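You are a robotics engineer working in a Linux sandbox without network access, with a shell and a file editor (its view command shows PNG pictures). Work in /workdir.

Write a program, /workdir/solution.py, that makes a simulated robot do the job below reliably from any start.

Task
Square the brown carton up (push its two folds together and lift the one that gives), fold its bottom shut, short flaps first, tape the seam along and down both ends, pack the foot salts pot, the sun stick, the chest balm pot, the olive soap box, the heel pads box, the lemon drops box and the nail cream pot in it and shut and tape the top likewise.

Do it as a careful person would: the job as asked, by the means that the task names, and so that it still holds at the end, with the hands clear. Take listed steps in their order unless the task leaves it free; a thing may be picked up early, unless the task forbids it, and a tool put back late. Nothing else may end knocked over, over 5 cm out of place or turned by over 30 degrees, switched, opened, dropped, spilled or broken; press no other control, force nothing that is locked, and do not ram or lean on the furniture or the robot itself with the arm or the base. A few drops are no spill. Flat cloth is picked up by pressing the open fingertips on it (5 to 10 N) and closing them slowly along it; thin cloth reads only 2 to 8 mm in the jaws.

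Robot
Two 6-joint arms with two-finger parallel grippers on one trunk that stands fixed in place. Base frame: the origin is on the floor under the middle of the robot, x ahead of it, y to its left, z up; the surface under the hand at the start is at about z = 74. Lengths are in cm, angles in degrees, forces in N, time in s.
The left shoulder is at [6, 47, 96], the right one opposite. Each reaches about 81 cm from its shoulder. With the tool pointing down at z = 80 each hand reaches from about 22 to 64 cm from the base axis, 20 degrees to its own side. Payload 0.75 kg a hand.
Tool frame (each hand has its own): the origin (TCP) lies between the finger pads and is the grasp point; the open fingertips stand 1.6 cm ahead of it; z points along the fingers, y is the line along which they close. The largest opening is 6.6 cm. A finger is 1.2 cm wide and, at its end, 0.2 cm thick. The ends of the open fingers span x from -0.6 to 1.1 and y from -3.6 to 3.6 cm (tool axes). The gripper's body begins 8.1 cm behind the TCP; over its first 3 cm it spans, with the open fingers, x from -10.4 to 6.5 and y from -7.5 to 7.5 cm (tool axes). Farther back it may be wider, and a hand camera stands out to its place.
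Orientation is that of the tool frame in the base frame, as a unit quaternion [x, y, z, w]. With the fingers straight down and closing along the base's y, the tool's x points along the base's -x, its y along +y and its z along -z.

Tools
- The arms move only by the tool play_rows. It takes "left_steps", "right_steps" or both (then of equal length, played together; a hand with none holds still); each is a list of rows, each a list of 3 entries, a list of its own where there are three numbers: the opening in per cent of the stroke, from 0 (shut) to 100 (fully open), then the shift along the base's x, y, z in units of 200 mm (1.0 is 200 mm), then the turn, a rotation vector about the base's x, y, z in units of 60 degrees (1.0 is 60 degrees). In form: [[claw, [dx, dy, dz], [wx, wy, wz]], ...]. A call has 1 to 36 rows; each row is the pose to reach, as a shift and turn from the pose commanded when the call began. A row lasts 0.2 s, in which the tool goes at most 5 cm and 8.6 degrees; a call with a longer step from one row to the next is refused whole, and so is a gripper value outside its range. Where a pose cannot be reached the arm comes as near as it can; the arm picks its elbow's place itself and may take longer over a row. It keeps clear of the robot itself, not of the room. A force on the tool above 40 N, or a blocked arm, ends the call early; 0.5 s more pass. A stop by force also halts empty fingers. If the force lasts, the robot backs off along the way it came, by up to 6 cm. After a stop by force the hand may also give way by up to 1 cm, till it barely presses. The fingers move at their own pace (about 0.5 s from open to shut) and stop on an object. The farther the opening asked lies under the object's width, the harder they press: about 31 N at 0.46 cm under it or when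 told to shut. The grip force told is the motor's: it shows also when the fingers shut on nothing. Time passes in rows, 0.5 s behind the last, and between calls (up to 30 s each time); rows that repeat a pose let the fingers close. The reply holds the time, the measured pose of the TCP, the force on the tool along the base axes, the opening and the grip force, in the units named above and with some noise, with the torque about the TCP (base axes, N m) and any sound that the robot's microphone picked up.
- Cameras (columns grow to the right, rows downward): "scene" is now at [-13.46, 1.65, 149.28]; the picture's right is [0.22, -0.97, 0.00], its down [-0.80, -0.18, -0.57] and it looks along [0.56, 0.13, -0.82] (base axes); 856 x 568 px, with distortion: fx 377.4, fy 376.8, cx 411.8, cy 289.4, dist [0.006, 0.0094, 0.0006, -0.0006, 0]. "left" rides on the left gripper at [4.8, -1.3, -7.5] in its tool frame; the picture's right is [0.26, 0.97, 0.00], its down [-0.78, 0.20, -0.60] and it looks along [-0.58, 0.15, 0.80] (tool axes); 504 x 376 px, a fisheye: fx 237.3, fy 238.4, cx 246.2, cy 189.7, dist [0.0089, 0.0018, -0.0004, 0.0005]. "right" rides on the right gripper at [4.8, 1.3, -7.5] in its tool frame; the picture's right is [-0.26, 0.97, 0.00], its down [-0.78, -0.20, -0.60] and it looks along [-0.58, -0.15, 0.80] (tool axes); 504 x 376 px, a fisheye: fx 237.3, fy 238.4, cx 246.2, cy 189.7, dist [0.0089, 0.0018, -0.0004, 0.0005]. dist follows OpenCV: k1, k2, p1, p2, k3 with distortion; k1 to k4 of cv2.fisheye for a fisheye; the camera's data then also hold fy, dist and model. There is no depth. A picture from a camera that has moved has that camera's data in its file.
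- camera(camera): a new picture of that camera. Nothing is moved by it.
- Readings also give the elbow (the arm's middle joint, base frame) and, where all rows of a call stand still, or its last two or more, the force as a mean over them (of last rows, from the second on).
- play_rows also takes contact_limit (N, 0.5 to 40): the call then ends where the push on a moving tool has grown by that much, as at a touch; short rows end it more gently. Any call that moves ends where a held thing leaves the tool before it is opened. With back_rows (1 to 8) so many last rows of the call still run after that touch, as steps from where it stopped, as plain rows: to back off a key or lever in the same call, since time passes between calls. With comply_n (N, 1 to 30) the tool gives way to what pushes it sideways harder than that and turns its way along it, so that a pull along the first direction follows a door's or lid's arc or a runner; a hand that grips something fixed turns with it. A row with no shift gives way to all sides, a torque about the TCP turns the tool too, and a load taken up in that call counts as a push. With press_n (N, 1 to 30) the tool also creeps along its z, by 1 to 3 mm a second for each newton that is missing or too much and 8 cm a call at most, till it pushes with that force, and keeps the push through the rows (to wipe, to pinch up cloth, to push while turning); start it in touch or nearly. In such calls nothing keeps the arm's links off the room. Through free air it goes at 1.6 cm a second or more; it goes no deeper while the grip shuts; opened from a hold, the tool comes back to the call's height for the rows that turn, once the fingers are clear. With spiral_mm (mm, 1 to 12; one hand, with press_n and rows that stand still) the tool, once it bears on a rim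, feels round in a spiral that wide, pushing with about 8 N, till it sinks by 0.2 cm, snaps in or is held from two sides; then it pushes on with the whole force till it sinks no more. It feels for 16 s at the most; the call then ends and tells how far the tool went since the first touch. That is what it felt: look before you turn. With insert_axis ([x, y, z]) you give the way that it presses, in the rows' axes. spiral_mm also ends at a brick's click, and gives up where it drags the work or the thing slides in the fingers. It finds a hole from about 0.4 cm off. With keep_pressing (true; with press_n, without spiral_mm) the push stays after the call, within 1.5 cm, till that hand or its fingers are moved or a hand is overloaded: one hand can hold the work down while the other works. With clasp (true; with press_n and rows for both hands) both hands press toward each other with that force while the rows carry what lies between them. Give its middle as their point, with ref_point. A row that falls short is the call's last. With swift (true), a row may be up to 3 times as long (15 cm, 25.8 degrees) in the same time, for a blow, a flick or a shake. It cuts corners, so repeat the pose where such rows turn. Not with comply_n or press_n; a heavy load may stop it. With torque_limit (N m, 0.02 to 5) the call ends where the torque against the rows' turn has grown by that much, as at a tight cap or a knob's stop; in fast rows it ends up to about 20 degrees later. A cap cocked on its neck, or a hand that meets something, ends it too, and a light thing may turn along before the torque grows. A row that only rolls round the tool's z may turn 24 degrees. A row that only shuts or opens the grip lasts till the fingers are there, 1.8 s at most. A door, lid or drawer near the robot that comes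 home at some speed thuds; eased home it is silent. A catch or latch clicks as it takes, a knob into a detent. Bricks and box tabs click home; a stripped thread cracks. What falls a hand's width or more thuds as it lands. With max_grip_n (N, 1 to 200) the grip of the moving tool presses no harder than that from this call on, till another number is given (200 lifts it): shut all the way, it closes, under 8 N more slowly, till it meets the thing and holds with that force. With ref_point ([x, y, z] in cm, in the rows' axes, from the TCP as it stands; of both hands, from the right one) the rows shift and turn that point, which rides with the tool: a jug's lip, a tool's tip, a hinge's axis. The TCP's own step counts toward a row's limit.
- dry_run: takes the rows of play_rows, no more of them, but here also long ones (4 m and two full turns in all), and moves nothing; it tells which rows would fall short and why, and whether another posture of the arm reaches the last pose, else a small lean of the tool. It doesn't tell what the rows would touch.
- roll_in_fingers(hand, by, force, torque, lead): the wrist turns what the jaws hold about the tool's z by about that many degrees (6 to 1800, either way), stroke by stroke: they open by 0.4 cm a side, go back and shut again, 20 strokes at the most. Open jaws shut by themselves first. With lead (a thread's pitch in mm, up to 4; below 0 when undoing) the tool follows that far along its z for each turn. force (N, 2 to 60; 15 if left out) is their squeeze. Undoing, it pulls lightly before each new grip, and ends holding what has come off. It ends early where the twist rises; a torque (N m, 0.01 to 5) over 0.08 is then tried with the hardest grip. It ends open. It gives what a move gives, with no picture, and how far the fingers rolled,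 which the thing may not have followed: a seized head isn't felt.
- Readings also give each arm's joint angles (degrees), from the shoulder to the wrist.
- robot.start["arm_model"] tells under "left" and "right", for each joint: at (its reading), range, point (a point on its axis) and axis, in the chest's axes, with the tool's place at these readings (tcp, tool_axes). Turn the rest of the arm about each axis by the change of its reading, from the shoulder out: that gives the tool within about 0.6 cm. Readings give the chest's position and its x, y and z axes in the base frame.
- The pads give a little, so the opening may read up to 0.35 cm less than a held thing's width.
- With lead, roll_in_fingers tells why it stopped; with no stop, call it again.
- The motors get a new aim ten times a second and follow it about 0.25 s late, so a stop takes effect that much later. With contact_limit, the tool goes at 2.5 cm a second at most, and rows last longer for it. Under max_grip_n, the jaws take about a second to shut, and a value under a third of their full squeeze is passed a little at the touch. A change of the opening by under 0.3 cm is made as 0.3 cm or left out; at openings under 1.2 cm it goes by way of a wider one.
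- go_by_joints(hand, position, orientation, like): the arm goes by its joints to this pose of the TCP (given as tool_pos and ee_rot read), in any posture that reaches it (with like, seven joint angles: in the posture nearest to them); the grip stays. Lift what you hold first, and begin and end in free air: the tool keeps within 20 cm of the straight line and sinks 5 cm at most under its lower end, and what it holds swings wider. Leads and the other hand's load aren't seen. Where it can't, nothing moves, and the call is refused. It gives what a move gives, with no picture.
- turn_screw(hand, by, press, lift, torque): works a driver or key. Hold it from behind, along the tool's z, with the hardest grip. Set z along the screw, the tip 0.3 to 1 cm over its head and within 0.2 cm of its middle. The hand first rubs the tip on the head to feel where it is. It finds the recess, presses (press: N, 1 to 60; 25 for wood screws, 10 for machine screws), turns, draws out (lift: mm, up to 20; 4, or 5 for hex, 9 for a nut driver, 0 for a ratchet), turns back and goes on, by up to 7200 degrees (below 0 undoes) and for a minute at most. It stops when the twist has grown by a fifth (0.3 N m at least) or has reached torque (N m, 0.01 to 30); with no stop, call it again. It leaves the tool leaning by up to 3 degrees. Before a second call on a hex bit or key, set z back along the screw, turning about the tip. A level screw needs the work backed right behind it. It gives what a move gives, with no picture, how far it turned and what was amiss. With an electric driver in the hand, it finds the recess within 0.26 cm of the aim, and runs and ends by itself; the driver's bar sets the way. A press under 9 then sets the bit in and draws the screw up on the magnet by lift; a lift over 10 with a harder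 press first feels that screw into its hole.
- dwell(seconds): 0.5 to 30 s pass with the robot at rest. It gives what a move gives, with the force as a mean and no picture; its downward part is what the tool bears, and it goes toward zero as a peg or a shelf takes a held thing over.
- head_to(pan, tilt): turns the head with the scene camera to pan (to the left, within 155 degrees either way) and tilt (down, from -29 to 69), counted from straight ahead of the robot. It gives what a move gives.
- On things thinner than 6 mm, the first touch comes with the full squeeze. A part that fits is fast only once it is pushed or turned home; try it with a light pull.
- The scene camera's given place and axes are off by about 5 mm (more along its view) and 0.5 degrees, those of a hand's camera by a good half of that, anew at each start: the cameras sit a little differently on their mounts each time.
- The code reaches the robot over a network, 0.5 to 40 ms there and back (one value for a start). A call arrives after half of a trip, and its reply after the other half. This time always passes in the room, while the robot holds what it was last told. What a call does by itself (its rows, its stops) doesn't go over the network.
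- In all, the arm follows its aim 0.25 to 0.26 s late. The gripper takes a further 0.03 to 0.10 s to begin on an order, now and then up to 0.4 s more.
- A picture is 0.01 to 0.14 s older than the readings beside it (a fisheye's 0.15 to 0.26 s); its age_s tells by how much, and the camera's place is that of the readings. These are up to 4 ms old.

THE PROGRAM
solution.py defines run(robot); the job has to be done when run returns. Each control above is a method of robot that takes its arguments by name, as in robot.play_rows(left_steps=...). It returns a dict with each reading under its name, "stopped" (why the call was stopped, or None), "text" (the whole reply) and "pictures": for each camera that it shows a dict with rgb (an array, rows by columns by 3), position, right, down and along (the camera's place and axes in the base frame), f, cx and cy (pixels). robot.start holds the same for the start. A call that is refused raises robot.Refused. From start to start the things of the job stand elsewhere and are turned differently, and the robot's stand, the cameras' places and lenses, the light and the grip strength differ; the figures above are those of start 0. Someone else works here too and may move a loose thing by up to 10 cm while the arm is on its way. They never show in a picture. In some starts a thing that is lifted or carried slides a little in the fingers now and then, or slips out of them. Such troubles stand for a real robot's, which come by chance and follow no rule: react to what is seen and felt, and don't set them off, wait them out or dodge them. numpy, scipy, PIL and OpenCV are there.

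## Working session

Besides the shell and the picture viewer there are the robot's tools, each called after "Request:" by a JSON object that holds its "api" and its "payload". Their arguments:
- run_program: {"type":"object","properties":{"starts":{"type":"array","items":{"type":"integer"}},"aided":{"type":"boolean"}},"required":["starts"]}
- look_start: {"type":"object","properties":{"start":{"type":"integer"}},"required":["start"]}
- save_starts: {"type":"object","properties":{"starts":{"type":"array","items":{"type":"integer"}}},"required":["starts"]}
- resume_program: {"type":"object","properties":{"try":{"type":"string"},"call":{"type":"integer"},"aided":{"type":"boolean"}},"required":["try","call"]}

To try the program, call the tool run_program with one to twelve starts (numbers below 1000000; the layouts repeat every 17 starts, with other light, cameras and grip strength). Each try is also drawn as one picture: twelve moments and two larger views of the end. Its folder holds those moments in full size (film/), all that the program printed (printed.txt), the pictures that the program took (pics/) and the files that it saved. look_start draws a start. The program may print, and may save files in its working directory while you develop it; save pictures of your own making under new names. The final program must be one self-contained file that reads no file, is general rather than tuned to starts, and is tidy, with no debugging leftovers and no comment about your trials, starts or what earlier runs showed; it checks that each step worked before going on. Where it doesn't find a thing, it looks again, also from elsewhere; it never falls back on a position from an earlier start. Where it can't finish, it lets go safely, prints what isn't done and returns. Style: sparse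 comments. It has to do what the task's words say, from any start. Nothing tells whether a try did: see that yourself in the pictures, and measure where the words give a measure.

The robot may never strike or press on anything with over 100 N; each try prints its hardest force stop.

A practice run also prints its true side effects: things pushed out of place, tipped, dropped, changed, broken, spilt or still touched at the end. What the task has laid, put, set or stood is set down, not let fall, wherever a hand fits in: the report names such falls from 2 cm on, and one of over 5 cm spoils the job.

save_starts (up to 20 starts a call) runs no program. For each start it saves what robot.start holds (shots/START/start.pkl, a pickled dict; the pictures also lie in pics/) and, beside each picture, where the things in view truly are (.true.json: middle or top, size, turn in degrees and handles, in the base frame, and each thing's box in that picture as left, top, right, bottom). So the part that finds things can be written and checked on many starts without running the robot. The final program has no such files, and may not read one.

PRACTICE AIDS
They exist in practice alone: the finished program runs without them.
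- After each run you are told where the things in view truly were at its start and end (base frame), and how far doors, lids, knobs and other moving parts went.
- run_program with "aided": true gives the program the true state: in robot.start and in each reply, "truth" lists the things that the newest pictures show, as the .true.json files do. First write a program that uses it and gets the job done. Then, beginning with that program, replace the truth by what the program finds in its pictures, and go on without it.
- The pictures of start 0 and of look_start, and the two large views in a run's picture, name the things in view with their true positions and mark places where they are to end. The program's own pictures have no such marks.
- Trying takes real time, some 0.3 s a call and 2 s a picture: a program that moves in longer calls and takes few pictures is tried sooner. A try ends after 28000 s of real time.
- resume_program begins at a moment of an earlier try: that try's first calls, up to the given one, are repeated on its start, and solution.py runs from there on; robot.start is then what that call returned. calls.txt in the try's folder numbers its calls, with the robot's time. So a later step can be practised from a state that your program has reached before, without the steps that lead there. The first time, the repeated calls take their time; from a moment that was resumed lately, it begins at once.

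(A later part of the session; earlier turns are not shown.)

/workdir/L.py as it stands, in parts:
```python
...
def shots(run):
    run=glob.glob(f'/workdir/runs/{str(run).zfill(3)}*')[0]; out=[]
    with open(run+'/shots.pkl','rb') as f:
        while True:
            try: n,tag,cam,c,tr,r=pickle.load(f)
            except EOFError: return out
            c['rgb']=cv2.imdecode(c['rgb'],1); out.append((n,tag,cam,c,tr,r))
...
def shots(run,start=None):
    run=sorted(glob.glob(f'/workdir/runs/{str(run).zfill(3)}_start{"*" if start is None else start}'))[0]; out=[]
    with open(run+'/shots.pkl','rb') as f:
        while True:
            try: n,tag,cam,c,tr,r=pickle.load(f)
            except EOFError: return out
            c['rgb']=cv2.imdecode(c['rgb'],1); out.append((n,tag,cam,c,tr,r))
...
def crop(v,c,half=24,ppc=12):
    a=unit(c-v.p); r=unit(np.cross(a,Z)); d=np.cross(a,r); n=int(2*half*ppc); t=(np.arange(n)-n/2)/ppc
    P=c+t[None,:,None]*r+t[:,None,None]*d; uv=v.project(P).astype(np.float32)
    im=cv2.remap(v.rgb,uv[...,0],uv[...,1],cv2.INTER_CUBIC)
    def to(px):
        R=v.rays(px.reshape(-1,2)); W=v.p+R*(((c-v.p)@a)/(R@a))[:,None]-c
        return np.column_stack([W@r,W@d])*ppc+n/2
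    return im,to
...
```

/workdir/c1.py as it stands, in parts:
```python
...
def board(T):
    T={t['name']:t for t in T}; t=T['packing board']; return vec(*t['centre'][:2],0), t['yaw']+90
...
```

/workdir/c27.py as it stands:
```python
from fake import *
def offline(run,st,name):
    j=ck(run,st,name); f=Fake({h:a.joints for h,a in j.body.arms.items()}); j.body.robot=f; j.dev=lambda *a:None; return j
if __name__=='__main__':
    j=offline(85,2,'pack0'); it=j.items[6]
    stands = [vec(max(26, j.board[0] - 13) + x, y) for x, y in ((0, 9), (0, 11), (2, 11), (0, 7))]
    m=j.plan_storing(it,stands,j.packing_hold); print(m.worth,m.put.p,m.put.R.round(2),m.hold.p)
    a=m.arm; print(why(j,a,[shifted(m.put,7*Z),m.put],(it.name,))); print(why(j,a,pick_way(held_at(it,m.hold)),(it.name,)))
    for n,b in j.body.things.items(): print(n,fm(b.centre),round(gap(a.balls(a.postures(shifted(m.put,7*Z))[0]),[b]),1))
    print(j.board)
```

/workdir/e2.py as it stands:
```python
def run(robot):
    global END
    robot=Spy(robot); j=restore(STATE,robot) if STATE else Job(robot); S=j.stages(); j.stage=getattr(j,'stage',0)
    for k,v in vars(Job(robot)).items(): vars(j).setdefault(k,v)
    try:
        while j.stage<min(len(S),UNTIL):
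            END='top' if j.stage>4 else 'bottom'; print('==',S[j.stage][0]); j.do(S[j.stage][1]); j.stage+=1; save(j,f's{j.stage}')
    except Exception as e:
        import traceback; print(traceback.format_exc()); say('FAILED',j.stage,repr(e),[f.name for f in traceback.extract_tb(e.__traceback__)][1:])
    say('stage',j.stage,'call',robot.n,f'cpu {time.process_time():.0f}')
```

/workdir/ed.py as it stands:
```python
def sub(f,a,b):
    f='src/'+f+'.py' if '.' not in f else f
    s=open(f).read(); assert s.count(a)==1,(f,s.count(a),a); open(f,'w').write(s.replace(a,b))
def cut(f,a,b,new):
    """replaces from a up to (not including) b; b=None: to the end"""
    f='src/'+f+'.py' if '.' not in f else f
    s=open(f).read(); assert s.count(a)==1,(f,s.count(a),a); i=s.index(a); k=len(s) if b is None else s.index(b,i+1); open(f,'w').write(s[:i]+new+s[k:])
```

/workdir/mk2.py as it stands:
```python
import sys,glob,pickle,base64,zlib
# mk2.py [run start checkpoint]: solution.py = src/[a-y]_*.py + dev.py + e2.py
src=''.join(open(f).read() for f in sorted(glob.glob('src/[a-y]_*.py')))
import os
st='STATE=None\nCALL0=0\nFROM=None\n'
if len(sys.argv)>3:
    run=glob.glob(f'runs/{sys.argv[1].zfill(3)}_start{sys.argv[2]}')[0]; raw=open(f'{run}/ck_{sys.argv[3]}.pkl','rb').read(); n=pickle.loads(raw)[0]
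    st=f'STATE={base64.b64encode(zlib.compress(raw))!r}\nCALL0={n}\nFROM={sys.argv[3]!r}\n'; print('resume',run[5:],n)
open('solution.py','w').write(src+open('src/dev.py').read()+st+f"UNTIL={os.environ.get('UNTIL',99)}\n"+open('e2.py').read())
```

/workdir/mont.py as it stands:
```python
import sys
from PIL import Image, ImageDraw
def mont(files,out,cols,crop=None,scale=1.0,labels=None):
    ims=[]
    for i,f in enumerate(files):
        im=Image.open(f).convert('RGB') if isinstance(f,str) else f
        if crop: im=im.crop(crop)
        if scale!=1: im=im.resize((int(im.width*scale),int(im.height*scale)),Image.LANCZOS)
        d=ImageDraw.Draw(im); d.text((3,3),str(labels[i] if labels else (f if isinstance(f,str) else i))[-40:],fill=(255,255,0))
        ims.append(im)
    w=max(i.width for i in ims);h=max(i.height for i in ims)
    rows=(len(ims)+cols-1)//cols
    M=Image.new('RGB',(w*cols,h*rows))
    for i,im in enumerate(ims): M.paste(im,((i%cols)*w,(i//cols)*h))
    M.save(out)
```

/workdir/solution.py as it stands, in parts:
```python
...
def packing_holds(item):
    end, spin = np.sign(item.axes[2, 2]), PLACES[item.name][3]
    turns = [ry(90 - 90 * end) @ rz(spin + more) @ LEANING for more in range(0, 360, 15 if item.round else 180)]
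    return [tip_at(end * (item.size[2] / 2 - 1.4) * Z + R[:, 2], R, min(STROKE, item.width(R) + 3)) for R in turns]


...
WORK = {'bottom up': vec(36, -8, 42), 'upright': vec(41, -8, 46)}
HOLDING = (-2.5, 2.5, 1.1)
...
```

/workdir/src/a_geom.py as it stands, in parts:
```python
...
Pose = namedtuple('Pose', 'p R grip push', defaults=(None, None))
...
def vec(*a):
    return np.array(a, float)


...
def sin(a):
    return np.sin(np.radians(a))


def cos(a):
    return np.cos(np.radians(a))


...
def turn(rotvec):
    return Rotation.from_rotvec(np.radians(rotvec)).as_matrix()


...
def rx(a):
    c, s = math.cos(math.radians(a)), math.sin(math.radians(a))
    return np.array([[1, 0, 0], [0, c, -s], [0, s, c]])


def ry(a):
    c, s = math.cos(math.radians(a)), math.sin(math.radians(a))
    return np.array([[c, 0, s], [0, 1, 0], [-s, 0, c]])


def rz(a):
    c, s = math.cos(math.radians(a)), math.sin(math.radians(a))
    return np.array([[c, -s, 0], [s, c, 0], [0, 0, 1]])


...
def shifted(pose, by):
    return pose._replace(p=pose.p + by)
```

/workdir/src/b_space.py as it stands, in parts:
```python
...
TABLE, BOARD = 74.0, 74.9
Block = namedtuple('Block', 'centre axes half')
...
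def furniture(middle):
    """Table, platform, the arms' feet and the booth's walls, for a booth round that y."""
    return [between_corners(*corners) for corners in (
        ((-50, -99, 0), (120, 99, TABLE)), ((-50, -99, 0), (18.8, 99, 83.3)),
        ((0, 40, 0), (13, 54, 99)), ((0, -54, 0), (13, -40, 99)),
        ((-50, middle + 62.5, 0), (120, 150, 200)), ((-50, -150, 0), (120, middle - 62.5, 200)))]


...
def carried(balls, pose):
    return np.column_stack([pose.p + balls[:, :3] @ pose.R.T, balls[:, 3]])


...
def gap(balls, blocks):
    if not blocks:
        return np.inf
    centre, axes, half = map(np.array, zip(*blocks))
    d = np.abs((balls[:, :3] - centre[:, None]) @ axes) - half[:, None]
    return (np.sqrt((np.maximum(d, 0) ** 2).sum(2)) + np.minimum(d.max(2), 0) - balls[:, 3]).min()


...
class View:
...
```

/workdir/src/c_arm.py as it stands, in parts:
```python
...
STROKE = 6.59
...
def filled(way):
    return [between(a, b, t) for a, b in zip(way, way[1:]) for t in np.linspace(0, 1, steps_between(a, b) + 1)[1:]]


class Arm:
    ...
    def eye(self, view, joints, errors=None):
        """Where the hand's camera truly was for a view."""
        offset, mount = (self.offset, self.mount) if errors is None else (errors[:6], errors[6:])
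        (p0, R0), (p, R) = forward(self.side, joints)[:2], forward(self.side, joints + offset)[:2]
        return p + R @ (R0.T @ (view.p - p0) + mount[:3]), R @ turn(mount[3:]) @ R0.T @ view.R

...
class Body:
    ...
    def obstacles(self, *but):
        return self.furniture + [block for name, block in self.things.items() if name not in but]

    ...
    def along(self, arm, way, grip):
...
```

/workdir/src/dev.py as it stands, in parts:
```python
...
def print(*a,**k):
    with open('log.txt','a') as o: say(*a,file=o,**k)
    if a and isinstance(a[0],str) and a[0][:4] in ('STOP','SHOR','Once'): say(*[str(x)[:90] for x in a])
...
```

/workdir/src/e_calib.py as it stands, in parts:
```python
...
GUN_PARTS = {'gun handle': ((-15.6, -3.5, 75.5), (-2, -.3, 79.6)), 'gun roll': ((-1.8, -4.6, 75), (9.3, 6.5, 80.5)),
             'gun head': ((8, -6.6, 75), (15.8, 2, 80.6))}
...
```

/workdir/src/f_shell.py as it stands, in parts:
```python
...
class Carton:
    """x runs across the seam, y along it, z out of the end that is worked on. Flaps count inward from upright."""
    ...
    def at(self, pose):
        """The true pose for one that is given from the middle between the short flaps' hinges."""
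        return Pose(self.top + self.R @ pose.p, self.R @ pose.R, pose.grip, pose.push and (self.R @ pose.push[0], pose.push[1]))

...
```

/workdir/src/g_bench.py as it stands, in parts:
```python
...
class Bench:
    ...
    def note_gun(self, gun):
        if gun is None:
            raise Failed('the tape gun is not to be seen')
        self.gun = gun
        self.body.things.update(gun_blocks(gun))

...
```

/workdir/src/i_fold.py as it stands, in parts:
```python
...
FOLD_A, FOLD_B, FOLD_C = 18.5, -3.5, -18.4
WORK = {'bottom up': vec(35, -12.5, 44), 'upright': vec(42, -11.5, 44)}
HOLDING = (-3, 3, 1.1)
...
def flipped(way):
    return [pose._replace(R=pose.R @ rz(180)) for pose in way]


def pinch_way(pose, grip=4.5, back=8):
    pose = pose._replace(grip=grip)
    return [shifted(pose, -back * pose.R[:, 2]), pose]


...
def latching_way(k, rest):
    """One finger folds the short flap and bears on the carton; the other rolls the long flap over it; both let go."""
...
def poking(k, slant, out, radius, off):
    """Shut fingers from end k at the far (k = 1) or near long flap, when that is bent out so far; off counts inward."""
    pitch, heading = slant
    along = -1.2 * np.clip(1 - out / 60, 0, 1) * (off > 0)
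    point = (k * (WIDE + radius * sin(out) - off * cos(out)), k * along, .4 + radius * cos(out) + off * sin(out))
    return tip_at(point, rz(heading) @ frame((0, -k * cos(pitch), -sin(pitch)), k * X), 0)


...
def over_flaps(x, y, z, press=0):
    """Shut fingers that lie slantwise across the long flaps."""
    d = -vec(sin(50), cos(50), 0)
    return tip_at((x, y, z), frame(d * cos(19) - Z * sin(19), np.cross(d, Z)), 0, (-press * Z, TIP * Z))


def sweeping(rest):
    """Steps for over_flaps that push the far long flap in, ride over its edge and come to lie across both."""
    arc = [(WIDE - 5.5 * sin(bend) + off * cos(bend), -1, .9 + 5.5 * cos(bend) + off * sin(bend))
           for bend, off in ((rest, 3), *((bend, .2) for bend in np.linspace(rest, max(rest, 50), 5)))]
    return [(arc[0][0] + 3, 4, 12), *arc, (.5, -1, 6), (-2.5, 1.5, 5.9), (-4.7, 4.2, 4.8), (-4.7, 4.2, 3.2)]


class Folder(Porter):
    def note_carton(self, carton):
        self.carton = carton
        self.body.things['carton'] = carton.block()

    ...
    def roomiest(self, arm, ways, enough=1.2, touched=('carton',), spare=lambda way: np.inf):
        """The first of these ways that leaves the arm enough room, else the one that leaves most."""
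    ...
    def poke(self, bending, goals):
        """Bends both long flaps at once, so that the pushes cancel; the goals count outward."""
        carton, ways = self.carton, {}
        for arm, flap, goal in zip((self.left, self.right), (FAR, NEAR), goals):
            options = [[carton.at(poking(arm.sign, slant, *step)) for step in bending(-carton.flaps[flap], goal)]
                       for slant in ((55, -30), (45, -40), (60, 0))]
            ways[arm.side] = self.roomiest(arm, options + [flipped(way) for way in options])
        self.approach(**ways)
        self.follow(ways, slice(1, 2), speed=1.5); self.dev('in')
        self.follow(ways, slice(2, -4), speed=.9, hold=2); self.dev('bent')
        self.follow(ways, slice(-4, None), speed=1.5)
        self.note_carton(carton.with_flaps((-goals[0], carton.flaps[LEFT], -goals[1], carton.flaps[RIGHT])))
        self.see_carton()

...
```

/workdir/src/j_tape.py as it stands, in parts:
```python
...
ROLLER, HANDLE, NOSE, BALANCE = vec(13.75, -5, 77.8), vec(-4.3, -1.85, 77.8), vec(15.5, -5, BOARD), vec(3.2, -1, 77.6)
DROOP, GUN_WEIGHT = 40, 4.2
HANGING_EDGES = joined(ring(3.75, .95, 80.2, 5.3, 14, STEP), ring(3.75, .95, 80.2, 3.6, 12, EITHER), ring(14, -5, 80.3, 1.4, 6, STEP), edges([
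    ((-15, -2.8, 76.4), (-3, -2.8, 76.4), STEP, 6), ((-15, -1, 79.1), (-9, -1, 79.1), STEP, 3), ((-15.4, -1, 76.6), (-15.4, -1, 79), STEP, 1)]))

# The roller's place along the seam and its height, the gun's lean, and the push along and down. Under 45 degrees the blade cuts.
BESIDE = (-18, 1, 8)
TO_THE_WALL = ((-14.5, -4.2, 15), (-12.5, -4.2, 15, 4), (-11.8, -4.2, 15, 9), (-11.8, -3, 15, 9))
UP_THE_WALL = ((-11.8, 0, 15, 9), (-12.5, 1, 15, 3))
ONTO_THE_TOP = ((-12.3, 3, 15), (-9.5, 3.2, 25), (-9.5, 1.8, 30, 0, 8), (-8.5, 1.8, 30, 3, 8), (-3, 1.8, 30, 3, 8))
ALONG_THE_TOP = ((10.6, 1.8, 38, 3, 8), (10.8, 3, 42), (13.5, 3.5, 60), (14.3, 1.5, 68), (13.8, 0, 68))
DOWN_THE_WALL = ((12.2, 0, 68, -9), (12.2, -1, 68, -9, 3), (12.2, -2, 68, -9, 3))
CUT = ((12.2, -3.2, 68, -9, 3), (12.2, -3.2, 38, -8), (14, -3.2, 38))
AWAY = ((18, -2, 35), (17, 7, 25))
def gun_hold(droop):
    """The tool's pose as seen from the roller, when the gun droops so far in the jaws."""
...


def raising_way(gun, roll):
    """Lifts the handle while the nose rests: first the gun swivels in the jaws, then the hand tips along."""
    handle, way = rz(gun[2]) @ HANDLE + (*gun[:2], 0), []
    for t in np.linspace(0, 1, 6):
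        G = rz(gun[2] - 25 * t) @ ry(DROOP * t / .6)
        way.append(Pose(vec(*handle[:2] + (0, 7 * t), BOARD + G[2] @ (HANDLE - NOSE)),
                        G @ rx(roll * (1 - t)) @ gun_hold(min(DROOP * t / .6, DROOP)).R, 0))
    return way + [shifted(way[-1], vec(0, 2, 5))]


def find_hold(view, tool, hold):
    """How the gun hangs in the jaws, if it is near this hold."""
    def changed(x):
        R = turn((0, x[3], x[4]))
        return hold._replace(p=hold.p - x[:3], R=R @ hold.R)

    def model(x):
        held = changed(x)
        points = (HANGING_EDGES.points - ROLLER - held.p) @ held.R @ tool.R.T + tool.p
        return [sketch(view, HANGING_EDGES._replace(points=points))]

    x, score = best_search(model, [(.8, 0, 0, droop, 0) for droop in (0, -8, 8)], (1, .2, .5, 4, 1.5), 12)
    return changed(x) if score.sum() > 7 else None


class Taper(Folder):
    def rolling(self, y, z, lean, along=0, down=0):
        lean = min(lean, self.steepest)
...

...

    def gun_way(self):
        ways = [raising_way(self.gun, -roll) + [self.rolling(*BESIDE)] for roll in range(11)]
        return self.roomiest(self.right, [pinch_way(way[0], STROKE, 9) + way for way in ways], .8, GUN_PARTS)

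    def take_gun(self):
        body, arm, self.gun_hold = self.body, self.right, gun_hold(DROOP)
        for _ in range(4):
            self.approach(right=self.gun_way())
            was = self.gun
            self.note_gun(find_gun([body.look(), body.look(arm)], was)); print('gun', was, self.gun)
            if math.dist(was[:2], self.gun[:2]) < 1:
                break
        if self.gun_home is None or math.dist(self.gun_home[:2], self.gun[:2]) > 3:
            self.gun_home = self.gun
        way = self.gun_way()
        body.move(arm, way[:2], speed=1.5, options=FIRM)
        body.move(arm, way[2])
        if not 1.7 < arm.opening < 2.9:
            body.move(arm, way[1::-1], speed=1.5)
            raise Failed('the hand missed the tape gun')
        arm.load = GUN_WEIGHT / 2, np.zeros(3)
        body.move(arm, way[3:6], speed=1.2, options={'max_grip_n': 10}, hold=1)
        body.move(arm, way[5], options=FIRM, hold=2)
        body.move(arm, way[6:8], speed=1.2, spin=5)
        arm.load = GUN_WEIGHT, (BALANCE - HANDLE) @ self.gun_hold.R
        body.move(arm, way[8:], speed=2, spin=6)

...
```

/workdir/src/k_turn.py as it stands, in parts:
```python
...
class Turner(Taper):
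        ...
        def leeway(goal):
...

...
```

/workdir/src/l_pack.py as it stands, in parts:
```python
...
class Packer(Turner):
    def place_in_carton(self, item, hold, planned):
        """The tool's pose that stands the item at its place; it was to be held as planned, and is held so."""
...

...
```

```bash
cd /workdir && cat > c39.py <<'E'
from c27 import *
import sys
from multiprocessing import Pool
j=offline(98,0,'c458'); j.steepest=64
for a in (j.left,j.right): a.offset=np.zeros(6)
def best(arm,ways,but=('carton',)):
    B=j.body.obstacles(*but); m=-1
    for w in ways:
        m=max(m,j.leeway(arm,w,B,0))
        if m>1.5: break
    return m
SL=((55,-30),(45,-40),(60,0),(50,-15),(40,-20),(55,15))
def rate(a):
    stance,x,y,yaw=a; c=Carton(stance,x,y,yaw); j.note_carton(c); r={}
    for arm in (j.left,j.right):
        w=[c.at(p) for p in latching_way(arm.sign,22*(stance!='upright'))]; r[arm.side[0]]=best(arm,(w,flipped(w)))
        for k,(f,a,b) in enumerate(((bending_out,0,46),(bending_in,46,5))):
            O=[[c.at(poking(arm.sign,sl,*s)) for s in f(a,b)] for sl in SL]; r['oi'[k] if arm.sign>0 else 'OI'[k]]=best(arm,O+[flipped(w) for w in O])
    r['h']=best(j.left,[[c.at(over_flaps(*s)) for s in sweeping(-5)+[HOLDING,(5.5,0,2.8),(5.5,0,.9),(7,1,4),(14,4,12)]]])
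    h=gun_hold(DROOP); j.gun_hold=h._replace(p=h.p+(-1.2,0,-.4),R=turn((0,3.4,0))@h.R)
    W=[j.rolling(*s) for s in (BESIDE,)+TO_THE_WALL+UP_THE_WALL+ONTO_THE_TOP+ALONG_THE_TOP+DOWN_THE_WALL+CUT+AWAY]
    r['g']=best(j.right,[W],('carton',)+tuple(GUN_PARTS))
    for n,it in enumerate(j.items):
        hold=packing_holds(it)[0]; put=j.place_in_carton(it,hold,hold); r[str(n)]=best(j.right,[[shifted(put,18*Z),put]],('carton',it.name))
    return r
if __name__=='__main__':
  stance=sys.argv[1]; xs,ys,yaws=eval(sys.argv[2])
  with Pool(2) as p:
    G=[(stance,x,y,yaw) for yaw in yaws for x in xs for y in ys]; R=dict(zip(G,p.map(rate,G)))
  for yaw in yaws:
    print('yaw',yaw,' y:',ys)
    for x in xs:
        print(x,*[(lambda r:(lambda k:f'{k}:{r[k]:4.1f}')(min(r,key=r.get)))(R[stance,x,y,yaw]) for y in ys],sep=' | ')
E
OMP_NUM_THREADS=1 python c39.py 'upright' '(39,40,41,42,43,44),(-14,-12.5,-11,-9.5,-8,-6.5),(40,42,44,46,48)'
```

```text
yaw 40  y: (-14, -12.5, -11, -9.5, -8, -6.5)
39 | l: 0.3 | l: 0.3 | l: 0.3 | l: 0.3 | g:-1.0 | g:-1.0
40 | l: 1.1 | l: 1.1 | l: 1.1 | l: 1.1 | g:-1.0 | g:-1.0
41 | h: 1.1 | h: 1.6 | 5: 1.6 | 5: 1.1 | g:-1.0 | g:-1.0
42 | h:-1.0 | h: 1.1 | 5: 1.4 | 5: 0.7 | g:-1.0 | g:-1.0
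43 | h:-1.0 | h:-1.0 | 5: 1.0 | 5:-1.0 | g:-1.0 | g:-1.0
44 | h:-1.0 | h:-1.0 | h:-1.0 | 2:-1.0 | g:-1.0 | g:-1.0
yaw 42  y: (-14, -12.5, -11, -9.5, -8, -6.5)
39 | l: 0.0 | l: 0.0 | l: 0.0 | l: 0.0 | l: 0.0 | g:-1.0
40 | l: 0.9 | l: 0.9 | l: 0.9 | l: 0.9 | 5: 0.8 | g:-1.0
41 | h: 1.7 | l: 1.8 | 5: 1.7 | 5: 1.2 | 5:-1.0 | g:-1.0
42 | h: 1.2 | h: 1.7 | 2: 1.5 | 5: 0.8 | 2:-1.0 | g:-1.0
43 | h: 0.6 | h: 1.2 | 2: 1.0 | 2:-1.0 | 2:-1.0 | g:-1.0
44 | h:-1.0 | h: 0.6 | 2:-1.0 | 2:-1.0 | 2:-1.0 | g:-1.0
yaw 44  y: (-14, -12.5, -11, -9.5, -8, -6.5)
39 | l:-0.2 | l:-0.2 | l:-0.2 | l:-0.2 | l:-0.2 | 5:-1.0
40 | l: 0.7 | l: 0.7 | l: 0.7 | l: 0.7 | l: 0.7 | 5:-1.0
41 | l: 1.5 | l: 1.5 | l: 1.5 | 2: 1.3 | 5:-1.0 | 2:-1.0
42 | r: 1.3 | r: 1.5 | 2: 1.3 | 2: 0.8 | 2:-1.0 | 2:-1.0
43 | r: 1.0 | r: 1.1 | 2: 0.8 | 2:-1.0 | 2:-1.0 | 2:-1.0
44 | r: 0.6 | r: 0.8 | 2:-1.0 | 2:-1.0 | 2:-1.0 | 1:-1.0
yaw 46  y: (-14, -12.5, -11, -9.5, -8, -6.5)
39 | l:-0.4 | l:-0.4 | l:-0.4 | l:-0.4 | l:-0.4 | l:-0.4
40 | l: 0.5 | l: 0.5 | l: 0.5 | l: 0.5 | l: 0.5 | 2:-1.0
41 | r: 1.1 | r: 1.3 | l: 1.3 | 2: 1.1 | 2:-1.0 | 2:-1.0
42 | r: 0.8 | r: 1.0 | r: 1.1 | 2: 0.6 | 2:-1.0 | 2:-1.0
43 | r:-1.0 | r: 0.6 | 2: 0.6 | 2:-1.0 | 2:-1.0 | 2:-1.0
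44 | r:-1.0 | r:-1.0 | r:-1.0 | r:-1.0 | r:-1.0 | r:-1.0
yaw 48  y: (-14, -12.5, -11, -9.5, -8, -6.5)
39 | l:-0.6 | l:-0.6 | l:-0.6 | l:-0.6 | l:-0.6 | l:-0.6
40 | l: 0.3 | l: 0.3 | l: 0.3 | l: 0.3 | l: 0.3 | 2:-1.0
41 | r: 0.7 | r: 0.8 | r: 0.9 | 2: 0.9 | 2:-1.0 | 2:-1.0
42 | r:-1.0 | r:-1.0 | r:-1.0 | 2:-1.0 | 2:-1.0 | r:-1.0
43 | r:-1.0 | r:-1.0 | r:-1.0 | r:-1.0 | r:-1.0 | r:-1.0
44 | r:-1.0 | r:-1.0 | r:-1.0 | r:-1.0 | r:-1.0 | r:-1.0
```

```bash
cd /workdir && grep -n -A9 'GUN_PARTS =' src/e_calib.py; grep -n -A5 'def gun_blocks' src/*.py | cut -c1-200; python - <<'E'
from ed import *
sub('i_fold',"'upright': vec(42, -11.5, 44)","'upright': vec(41.3, -12, 43)")
sub('i_fold',"((55, -30), (45, -40), (60, 0))","((55, -30), (45, -40), (50, -15), (60, 0), (40, -20))")
E
```

```text
75:GUN_PARTS = {'gun handle': ((-15.6, -3.5, 75.5), (-2, -.3, 79.6)), 'gun roll': ((-1.8, -4.6, 75), (9.3, 6.5, 80.5)),
76-             'gun head': ((8, -6.6, 75), (15.8, 2, 80.6))}
77-
78-
79-def find_gun(views, near, spread=(3, 3, 5), offsets=(0, -6, 6)):
80-    guesses = [near + (x, y, 0) for x in offsets for y in offsets]
81-    gun, score = best_search(lambda x: [sketch(view, placed(GUN_EDGES, *x)) for view in views], guesses, spread)
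82-    return gun if score.mean() > .2 else None
83-
84-
src/e_calib.py:85:def gun_blocks(gun):
src/e_calib.py-86-    blocks = {name: between_corners(*corners) for name, corners in GUN_PARTS.items()}
src/e_calib.py-87-    return {name: Block(rz(gun[2]) @ b.centre + (*gun[:2], 0), rz(gun[2]), b.half) for name, b in blocks.items()}
src/e_calib.py-88-
src/e_calib.py-89-
src/e_calib.py-90-def arm_errors(arm, shots, bench):
```

```bash
cd /workdir && python - <<'E'
from ed import *
cut('j_tape','def raising_way','def find_hold','''def raising_way(gun, roll, aside):
    """Lifts the handle while the nose rests: first the gun swivels in the jaws, then the hand tips along."""
    handle, way = rz(gun[2]) @ HANDLE + (*gun[:2], 0), []
    for t in np.linspace(0, 1, 6):
        G = rz(gun[2] - 25 * t) @ ry(DROOP * t / .6)
        way.append(Pose(vec(*handle[:2] + (0, aside * t), BOARD + G[2] @ (HANDLE - NOSE)),
                        G @ rx(roll * (1 - t)) @ gun_hold(min(DROOP * t / .6, DROOP)).R, 0))
    return way + [shifted(way[-1], vec(0, aside / 3.5, 5))]


''')
sub('j_tape',"DROOP, GUN_WEIGHT = 40, 4.2\n","""DROOP, GUN_WEIGHT = 40, 4.2
GUN_BALLS = vec(*((3.75 + 3 * cos(a), .95 + 3 * sin(a), 77.8, 2.9) for a in range(0, 360, 45)), (13.75, -5, 77.8, 2.6),
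                (11, -1, 77.8, 2.8), *((x, -1.85, 77.8, 2) for x in (-14, -11, -8)))
""")
cut('j_tape','    def gun_way','    def take_gun','''    def gun_way(self):
        hold, blocks = gun_hold(DROOP), self.body.obstacles(*GUN_PARTS)[2:]
        hanging = carried(GUN_BALLS, Pose(-HANDLE @ hold.R, hold.R.T))
        ways = [raising_way(self.gun, -roll, aside) + [self.rolling(*BESIDE)] for aside in (7, 4, 1, -2) for roll in range(11)]
        return self.roomiest(self.right, [pinch_way(way[0], STROKE, 9) + way for way in ways], .8, GUN_PARTS,
                             lambda way: min(gap(carried(hanging, pose), blocks) for pose in filled(way[4:])) - .7)

''')
E
cat > c41.py <<'E'
from c27 import *
j=offline(98,0,'c458'); j.steepest=68; T0=dict(j.body.things); b0=j.board.copy()
for bx,by in ((42.5,-6.9),(36.2,-3),(37.5,-6.5),(41.5,3),(37.5,-1.5),(42.5,-1.5),(36,3)):
    d=vec(bx,by,0)-(*b0[:2],0); j.body.things={n:k._replace(centre=k.centre+d*(n!='sheet',1,0)) for n,k in T0.items()}
    j.body.furniture=furniture(by); j.body.furniture.insert(0,Block(vec(bx,by,TABLE),np.eye(3),vec(17,47,.9)))
    j.note_gun(vec(bx+2,by-39,0)); j.gun_hold=gun_hold(DROOP)
    for st in WORK:
        j.note_carton(Carton(st,*WORK[st],0,(90,)*4)); hold=gun_hold(DROOP); hanging = carried(GUN_BALLS, Pose(-HANDLE @ hold.R, hold.R.T)); out=[]
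        for aside in (7,4,1,-2):
            ws=[raising_way(j.gun,-r,aside)+[j.rolling(*BESIDE)] for r in range(11)]; ws=[pinch_way(w[0],STROKE,9)+w for w in ws]
            l=[j.leeway(j.right,w,j.body.obstacles(*GUN_PARTS),0) for w in ws]; w=ws[int(np.argmax(l))]
            g,n=min((min(gap(carried(hanging,p),[k]) for p in filled(w[4:])),n) for n,k in j.body.things.items() if n not in GUN_PARTS)
            out.append(f'{max(l):.1f}/{g:.1f}{n[:2]}')
        print(bx,by,st[:3],*out)
E
OMP_NUM_THREADS=1 python c41.py
```

```text
42.5 -6.9 bot 0.8/3.7su 0.8/2.2su 0.8/0.4su 0.7/-1.6su
42.5 -6.9 upr 0.8/3.7su 0.8/2.2su 0.8/0.4su 0.7/-1.6su
36.2 -3 bot 1.0/2.3ca 1.0/2.2su 1.0/0.4su 1.0/-1.5he
36.2 -3 upr 1.0/3.8su 1.0/2.2su 1.0/0.4su 1.0/-1.5he
37.5 -6.5 bot 0.8/3.7su 0.8/2.2su 0.8/0.4su 0.8/-1.5su
37.5 -6.5 upr 0.8/3.7su 0.8/2.2su 0.8/0.4su 0.8/-1.5su
41.5 3 bot 1.3/0.9ca 1.3/2.2su 1.3/0.4su 1.3/-1.5he
41.5 3 upr 1.3/-0.7ca 1.3/1.7ca 1.3/0.4su 1.3/-1.5he
37.5 -1.5 bot 1.1/1.5ca 1.1/2.2su 1.1/0.4su 1.1/-1.5he
37.5 -1.5 upr 1.1/3.6ca 1.1/2.2su 1.1/0.4su 1.1/-1.5he
42.5 -1.5 bot 1.0/3.8su 1.0/2.2su 1.0/0.4su 1.0/-1.5he
42.5 -1.5 upr 1.0/3.4ca 1.0/2.2su 1.0/0.4su 1.0/-1.5he
36 3 bot 1.3/-2.5ca 1.3/0.3ca 1.3/0.4su 1.3/-1.5he
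36 3 upr 1.3/1.2ca 1.3/2.2su 1.3/0.4su 1.3/-1.5he
```

```bash
cd /workdir && sed -i 's/for aside in (7, 4, 1, -2)/for aside in (7, 5, 3)/; s/filled(way\[4:\])) - .7)/filled(way[4:])) - .4)/' src/j_tape.py && python mk2.py 97 0 s2 && cat > lg.sh <<'E'
#!/bin/bash
# lg.sh run start [from-pattern] [n]
f=runs/$(printf %03d $1)_start$2/log.txt
sed -n "/${3:-.}/,\$p" $f | grep -v '^ \|Traceback' | sed 's/ C\[/ [/; s/\.0\b//g; s/, /,/g' | cut -c1-${5:-150} | head -${4:-60}
E
chmod +x lg.sh
```

```text
resume 097_start0 231
```

Request:
{"api": "resume_program", "payload": {"try": "097_start0", "call": 231, "aided": true}}

```text
start 0: the program ran to its end; ended at 921 s after 365 calls; force stops 0; side effects: none; picture: runs/099_start0/film.png
truly, at the start (base frame, cm): brown carton middle [42.1, 3.8, 75.1], turned -90.0 degrees; foot salts pot middle [58.0, 31.0, 78.6], turned 7.0 degrees; brown carton inside top [37.6, 3.8, 82.7], turned -90.0 degrees; sun stick middle [66.0, -32.1, 75.7], turned -95.0 degrees; chest balm pot middle [47.1, 28.7, 77.0], turned 162.0 degrees; olive soap box middle [39.6, 19.2, 78.6], turned -70.0 degrees; heel pads box middle [57.5, -9.6, 78.4], turned -106.0 degrees; lemon drops box middle [42.0, -31.5, 77.9], turned 17.0 degrees; nail cream pot middle [34.1, 29.8, 77.4], turned 127.0 degrees; brown carton back bottom flap middle [33.2, -11.2, 76.0], turned to 0.0 degrees (shut 90.0, open 0.0); brown carton back wall middle [42.1, -11.2, 76.0], turned to 178.0 degrees (shut 90.0, open 0.0); packing board middle [42.1, -3.7, 74.4], turned -90.0 degrees; brown carton front bottom flap middle [33.2, 3.8, 75.1], turned to 0.0 degrees (shut 90.0, open 0.0); brown carton left bottom flap middle [33.6, 7.3, 75.7],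 turned to 0.0 degrees (shut 90.0, open 0.0); brown carton back top flap middle [50.9, -11.2, 76.0], turned to 0.0 degrees (shut 90.0, open 0.0); brown carton left wall middle [42.1, 7.3, 75.7], turned to 2.0 degrees (shut 90.0, open 0.0)
truly, at the end (base frame, cm): brown carton middle [46.0, -3.1, 80.1], turned -101.0 degrees; foot salts pot middle [53.6, 38.3, 78.6], turned 112.0 degrees; brown carton inside top [38.5, -1.6, 75.7], turned -101.0 degrees; sun stick middle [52.3, -55.4, 77.9], turned 135.0 degrees; chest balm pot middle [45.2, 38.2, 77.0], turned -94.0 degrees; olive soap box middle [37.3, 38.2, 78.6], turned -1.0 degrees; heel pads box middle [44.4, -55.6, 77.5], turned -180.0 degrees; lemon drops box middle [35.5, -55.2, 77.0], turned -89.0 degrees; nail cream pot middle [29.1, 38.3, 77.4], turned -142.0 degrees; brown carton left top flap middle [40.7, 9.3, 88.6], turned to 0.0 degrees (shut 90.0, open 0.0); brown carton back top flap middle [30.9, -0.2, 89.0], turned to 0.5 degrees (shut 90.0, open 0.0); brown carton right top flap middle [36.2, -12.6, 88.6], turned to -0.0 degrees (shut 90.0, open 0.0); brown carton left wall middle [40.7, 9.3, 80.1], turned to 89.5 degrees (shut 90.0, open 0.0); brown carton front top flap middle [46.0, -3.1, 89.0], turned to -0.2 degrees (shut 90.0, open 0.0); brown carton back wall middle [30.9, -0.1, 80.1], turned to 90.5 degrees (shut 90.0, open 0.0); brown carton right wall middle [36.2, -12.6, 80.1], turned to 89.5 degrees (shut 90.0, open 0.0)
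truly, parts that move: brown carton back bottom flap turns from 90 (shut) to 0 (open) degrees: 0 at the start, -19.6 to 90.3 on the way, 90.3 at the end; brown carton back wall turns from 90 (shut) to 0 (open) degrees: 178 at the start, 45 to 178 on the way, 90.5 at the end; brown carton front bottom flap turns from 90 (shut) to 0 (open) degrees: 0 at the start, -25.7 to 90.3 on the way, 90.3 at the end; brown carton left bottom flap turns from 90 (shut) to 0 (open) degrees: 0 at the start, 0 to 111.5 on the way, 89.9 at the end; brown carton back top flap turns from 90 (shut) to 0 (open) degrees: 0 at the start, 0 to 0.5 on the way, 0.5 at the end; brown carton left wall turns from 90 (shut) to 0 (open) degrees: 2 at the start, 2 to 96.2 on the way, 89.5 at the end; brown carton left top flap turns from 90 (shut) to 0 (open) degrees: 0 at the start, 0 to 0 on the way, 0 at the end; brown carton front top flap turns from 90 (shut) to 0 (open) degrees: 0 at the start, -4.2 to 2.3 on the way, -0.2 at the end
Once more: the left arm finds no way to [ 34.  21. 109.].
FAILED 5 Failed('the left arm finds no way to [ 31.  41. 108.]') ['do', 'recover', 'park', 'travel']
stage 5 call 596 cpu 20
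```

```bash
cd /workdir && ./lg.sh 99 0 'standing' 75 140
```

```text
== standing it up
264 pinch l(0.1,-0.4,0.5)o0.3 r(0.1,-0,-0.5)o6.6 a=80 bb=-8 fb=0 lb=0 rb=-0 [41.6,0.4,75.1] y-90 t0
266 carried l(-0.1,-0,-0.1)o0.2 r(0.1,-0.1,-0.3)o6.6 a=80 bb=-2 fb=0 lb=0 rb=-0 [27.9,-16.1,87.9] y-46 t87
276 seen (35.1,-11.8,43.9,12,-0.2,3.1,1.2,0.2) 133 | a=78 bb=0 fb=0 lb=0 rb=-0 [28,-15.9,87.5] y-46 t90
== folding and taping its bottom
284 in l(-0.2,-0.2,0.4)o0 r(0.2,0.2,0.3)o0 a=78 bb=-0 fb=-2 lb=0 rb=-0 [28,-15.9,87.5] y-46 t90
286 bent l(-2.2,-1.6,0.5)o0 r(0.2,0.4,0.5)o0 a=91 bb=-20 fb=-26 lb=0 rb=-0 [27.8,-16.9,87.5] y-53 t90
294 seen (34.9,-11.8,35.5,0.3,-7.7,0.5,-10.6,0.4) 138 | a=90 bb=-6 fb=-10 lb=0 rb=-0 [28.1,-16.2,87.5] y-55 t90
303 pinch l(0,0.2,-0.8)o6.6 r(0.2,-0.1,0.2)o0.3 a=87 bb=-6 fb=-10 lb=27 rb=-0 [27.7,-15.2,87.8] y-53 t90
305 begun l(-0,0.2,-0.7)o6.6 r(-0,0.2,0.2)o0.2 a=87 bb=-6 fb=-10 lb=29 rb=-0 [28.3,-16,87.5] y-52 t90
307 twist l(-0,0.2,-0.7)o6.6 r(0.1,0.2,0.8)o0.3 a=87 bb=-6 fb=-10 lb=49 rb=-0 [28.8,-15.9,87.5] y-52 t89
316 seen (35.4,-11.6,38.3,4,-7.5,24,-10.7,0) 134 | a=86 bb=-6 fb=-9 lb=24 rb=-0 [28.5,-15.9,87.5] y-52 t90
324 pinch l(-0.1,0.2,-0.6)o6.6 r(0.3,-0,0)o0.2 a=88 bb=-6 fb=-9 lb=24 rb=8 [29,-17,87.6] y-50 t90
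326 begun l(-0.1,0.2,-0.6)o6.6 r(0.4,-0.2,0.1)o0.2 a=88 bb=-6 fb=-9 lb=24 rb=23 [28.7,-16.8,87.5] y-50 t90
328 twist l(-0.1,0.2,-0.6)o6.6 r(0.2,0.4,0.6)o0.2 a=87 bb=-6 fb=-9 lb=24 rb=52 [28.5,-16.4,87.7] y-49 t90
337 seen (35.1,-11.8,40.1,2.6,-6.9,25.2,-10.4,25.5) 131 | a=88 bb=-6 fb=-9 lb=24 rb=24 [28.5,-16.6,87.5] y-50 t90
343 pinch l(-0.1,0.3,-0.6)o6.6 r(0.2,-0,-0.1)o0.2 a=88 bb=-6 fb=-9 lb=24 rb=24 [28.5,-16.5,87.5] y-50 t90
345 carried l(-0.1,0.3,-0.6)o6.6 r(0.1,0,-0.1)o0.2 a=85 bb=-6 fb=-10 lb=24 rb=24 [28.6,-17.6,88.4] y-46 t91
353 seen (35.3,-12.6,43.5,5.2,-6.7,26.9,-10.6,25.2) 129 | a=85 bb=-6 fb=-10 lb=24 rb=24 [28.8,-17.4,87.5] y-47 t90
363 arc l(0.8,-0.1,0.5)o6.5 r(-0.5,1.2,0.4)o6.6 a=88 fb=-10 ft=-4 lb=112 rb=112 [29.3,-17.4,87.5] y-46 t90
365 roll l(0.8,0.1,0.1)o4 r(-1.3,1.9,0.1)o4.1 a=88 bb=-6 fb=60 lb=99 rb=98 [28.7,-17.9,87.5] y-49 t90
367 left out l(0,-0.2,0.1)o6.6 r(-0.4,0.9,0)o4.1 a=89 bb=-6 fb=64 ft=2 lb=89 rb=102 [29.2,-18.6,88.2] y-49 t90
373 seen (35.9,-13.7,40.6,0.6,-7.1,73.1,58.5,94.4) 61 | a=89 bb=-6 fb=65 lb=89 rb=102 [29.3,-18.7,88.2] y-49 t90
378 across l(0.5,0.1,1.2)o0 r(-0.9,1.3,-0)o4 a=88 bb=64 fb=66 lb=89 rb=99 [28,-20.1,87.6] y-39 t90
380 right out l(0.3,0.1,1.1)o0 r(-0.1,0.2,-0.1)o6.6 a=88 bb=62 fb=61 lb=89 rb=89 [28.1,-20.3,87.5] y-38 t90
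382 down l(-0.3,-0.2,-0.3)o0 r(-0,0.1,0.1)o6.6 a=90 bb=90 fb=90 lb=90 rb=90 [28.8,-20.9,87.5] y-39 t90
386 seen (34.4,-14.9,50.7,0.3,90,90,90,90) 76 | a=90 bb=90 fb=90 lb=90 rb=90 [28.8,-20.8,87.5] y-39 t90
gapes -1.816995765043871
gun [ 43.98 -42.64  -0.81] [ 43.93 -42.8   -2.22]
399 ready read(-0,-17.8,0.8) true(-1.6,-17.9,-0.8) lean7 side-4 droop36 box(-0.4,0.5) bb=90 fb=90 lb=90
hold [-1.31  0.01 -0.38] [0.   4.19 0.36]
steepest 68
403 (-14.5,-4.2,15) read(-0,-14.5,-4.2) true(0.2,-14.5,-4.5) lean14 side0 droop36 box(-0.4,0.5) bb=90 fb=90 lb=90
405 (-11.8,-3,15,9) read(-0.1,-9.9,-3.6) true(0.3,-12.7,-4.2) lean18 side-0 droop36 box(-0.4,0.5) bb=90 fb=90 lb=90 rip
407 (-12.5,1,15,3) read(0.1,-11.3,0.6) true(0.6,-12.6,-0.2) lean15 side1 droop37 box(-0.5,0.6) bb=90 fb=90 lb=90 rip
409 (-3,1.8,30,3,8) read(0.1,-2.3,1.5) true(0.2,-5.3,1.8) lean37 side0 droop36 box(-0.4,0.6) bb=90 fb=90 lb=90 rip rip
413 (13.8,0,68) read(0.7,13.9,0.3) true(1.1,12.6,0.4) lean68 side-0 droop35 box(-0.7,0.6) bb=90 fb=90 lb=90 rip rip rip rip
416 (12.2,-2,68,-9,3) read(1.4,13.4,-0.3) true(1.4,12.5,-0.5) lean70 side2 droop34 box(-0.5,0.6) bb=90 fb=90 lb=90 rip
418 (14,-3.2,38) read(1.4,14.1,-0.5) true(1.2,12.6,-0.1) lean46 side2 droop33 box(-0.6,0.5) bb=90 fb=90 lb=90
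420 (17,7,25) read(0.2,16.7,6.3) true(0.8,16.4,5.8) lean24 side-1 droop36 box(-0.6,0.5) bb=90 fb=90 lb=90
423 (-18,1,8) read(-0.2,-18.1,0.5) true(0.1,-18.4,-0.4) lean7 side-1 droop36 box(-0.6,0.5) bb=90 fb=90 lb=90 snap
435 seen (34.3,-15.1,50.5,0.4,90,90,90,90) 94 | a=90 bb=90 fb=90 lb=90 rb=90 [28.8,-21,87.5] y-39 t90
[True] [1 1 1 1 1 1 1 1 1 1 1 1 0]
451 seen (34.4,-15.1,50.9,0,90,90,90,90) 66 | a=90 bb=90 fb=90 lb=90 rb=90 [28.8,-21,87.5] y-39 t90
gapes -2.384059617630187
gun [ 43.93 -42.8   -2.22] [ 43.59 -43.16  -2.21]
463 ready read(-0.3,-17.3,0.7) true(-0.6,-17.8,-1.6) lean7 side-1 droop40 box(-0.4,0.6) bb=90 fb=90 lb=90
hold [-2.02  0.04 -0.32] [0.   0.49 0.2 ]
steepest 68
468 (-14.5,-4.2,15) read(0.1,-14.6,-4.2) true(0.3,-14.9,-4.5) lean15 side0 droop40 box(-0.4,0.6) bb=90 fb=90 lb=90
470 (-11.8,-3,15,9) read(0.3,-9.7,-3.4) true(0.2,-12.8,-3.7) lean18 side-1 droop39 box(-0.6,0.6) bb=90 fb=90 lb=90 rip
472 (-12.5,1,15,3) read(0.2,-11.2,0.7) true(0.7,-12.8,0.3) lean16 side1 droop40 box(-0.6,0.6) bb=90 fb=90 lb=90 rip
474 (-3,1.8,30,3,8) read(0.3,-1.9,1.4) true(0.3,-4.3,1.8) lean34 side0 droop39 box(-0.5,0.7) bb=90 fb=90 lb=90 rip rip
478 (13.8,0,68) read(1.1,14.1,0.3) true(0.9,13.3,0.5) lean67 side-0 droop38 box(-0.4,0.7) bb=90 fb=90 lb=90 rip rip rip rip
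482 (12.2,-2,68,-9,3) read(1.1,13,-0.5) true(0.5,12.6,-0.7) lean70 side-0 droop37 box(-0.3,0.6) bb=90 fb=90 lb=90 rip
484 (14,-3.2,38) read(0.7,13.8,-0.9) true(0.2,12.6,0) lean46 side1 droop37 box(-0.3,0.5) bb=90 fb=90 lb=90
486 (17,7,25) read(-0,16.8,6.5) true(0.1,16.4,6.5) lean25 side-1 droop39 box(-0.3,0.5) bb=90 fb=90 lb=90
489 (-18,1,8) read(-0.3,-17.9,0.2) true(-0.5,-18.2,-0.2) lean8 side-1 droop39 box(-0.3,0.5) bb=90 fb=90 lb=90 snap
502 seen (34.5,-15.1,51,0,90,90,90,90) 93 | a=90 bb=90 fb=90 lb=90 rb=90 [29,-21,87.5] y-39 t90
[True,True] [1 1 1 1 1 1 1 1 1 1 1 1 0]
518 seen (34.5,-15.1,51.3,0.2,90,90,90,90) 66 | a=90 bb=90 fb=90 lb=90 rb=90 [29,-21,87.5] y-39 t90
gapes -2.5640950296096654
gun [ 43.93 -42.8   -2.22] [ 43.31 -43.09  -2.53]
531 ready read(-0.1,-17.5,0.4) true(-1.9,-17.9,-1.1) lean7 side-4 droop36 box(-0.4,0.6) bb=90 fb=90 lb=90
hold [-0.97 -0.03 -0.58] [-0.    3.08 -0.24]
steepest 68
535 (-14.5,-4.2,15) read(0.1,-14.7,-4) true(0.1,-14.8,-4.7) lean14 side-0 droop36 box(-0.4,0.6) bb=90 fb=90 lb=90
538 (-11.8,-3,15,9) read(-0.2,-10.1,-3.6) true(-0.1,-12.7,-4.1) lean18 side-1 droop37 box(-0.5,0.7) bb=90 fb=90 lb=90
540 (-12.5,1,15,3) read(-0.1,-11.5,0.6) true(0.3,-12.7,-0.2) lean15 side0 droop38 box(-0.5,0.7) bb=90 fb=90 lb=90 rip
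542 (-3,1.8,30,3,8) read(0,-2.1,1.5) true(0.2,-4.9,1.8) lean36 side-0 droop37 box(-0.4,0.6) bb=90 fb=90 lb=90 rip rip
546 (13.8,0,68) read(0.8,13.9,0.8) true(0.7,12.7,0.7) lean67 side-1 droop36 box(-0.4,0.7) bb=90 fb=90 lb=90 rip rip rip rip
549 (12.2,-2,68,-9,3) read(0.7,12.1,-2.3) true(0.7,12.5,-4.3) lean61 side-1 droop36 box(-0.4,0.7) bb=90 fb=90 lb=90 rip
551 (14,-3.2,38) read(-0.1,14,-3.6) true(0.2,14.7,-4.7) lean33 side0 droop37 box(-0.3,0.7) bb=90 fb=90 lb=90 snap
553 (17,7,25) read(0,16.9,6.4) true(1.1,16.9,5.6) lean22 side2 droop39 box(-0.4,0.7) bb=90 fb=90 lb=90
556 (-18,1,8) read(-0.3,-18.1,0.4) true(0.6,-17.8,-0.6) lean6 side2 droop39 box(-0.4,0.7) bb=90 fb=90 lb=90
```

```bash
cd /workdir && ./lg.sh 99 0 '^556' 22 140; python - <<'E'
from L import *
S=shots(99,0); ims=[]
for n,c,h in ((373,(36,-13,92),18),(378,(36,-13,92),18),(382,(36,-13,92),18),(409,(36,-13,92),18),(413,(25,-7,92),9),(416,(25,-7,92),9),(418,(25,-7,92),9),(549,(25,-7,92),9)):
    s=[s for s in S if s[0]<=n and s[2]=='scene'][-1]; ims.append(Image.fromarray(crop(View(s[3]),vec(*c),h,180/h)[0]))
mont(ims,'v/a.png',4,labels='372 378 382 409 413 416 418 549'.split())
E
```

```text
556 (-18,1,8) read(-0.3,-18.1,0.4) true(0.6,-17.8,-0.6) lean6 side2 droop39 box(-0.4,0.7) bb=90 fb=90 lb=90
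568 seen (34.5,-15,51.5,-0.4,90,90,90,90) 92 | a=90 bb=90 fb=90 lb=90 rb=90 [29,-20.9,87.5] y-39 t90
[True,True,True] [1 1 1 1 1 1 1 1 1 1 1 1 1]
== turning it over
586 clasp l(-0.1,-0.3,0.5)o6.6 r(0.1,0.2,-0.2)o6.6 a=90 lb=90 lt=0 rb=90 rt=-0 [29.1,-21.3,87.6] y-38 t90
589 rolled l(0.4,0.2,0.2)o6.6 r(-0,0.4,0.5)o6.6 a=90 ft=-0 lb=90 lt=0 rb=90 rt=-0 [45.8,-3.2,83.1] y-102 t84
591 down l(0.4,0.2,0.2)o6.6 r(-0,0.4,0.7)o6.6 a=90 lb=90 lt=0 rb=90 rt=-0 [46.1,-3.1,80.2] y-102 t90
593 free l(0.1,0.1,0)o6.5 r(-0.1,0.2,-0.2)o6.6 a=90 bt=0 ft=-0 lt=0 rb=90 rt=-0 [46,-3.1,80.1] y-101 t90
Once more: the left arm finds no way to [ 34.  21. 109.].
<run_path>.Failed: the left arm finds no way to [ 34.  21. 109.]

During handling of the above exception,another exception occurred:

<run_path>.Failed: the left arm finds no way to [ 31.  41. 108.]
```

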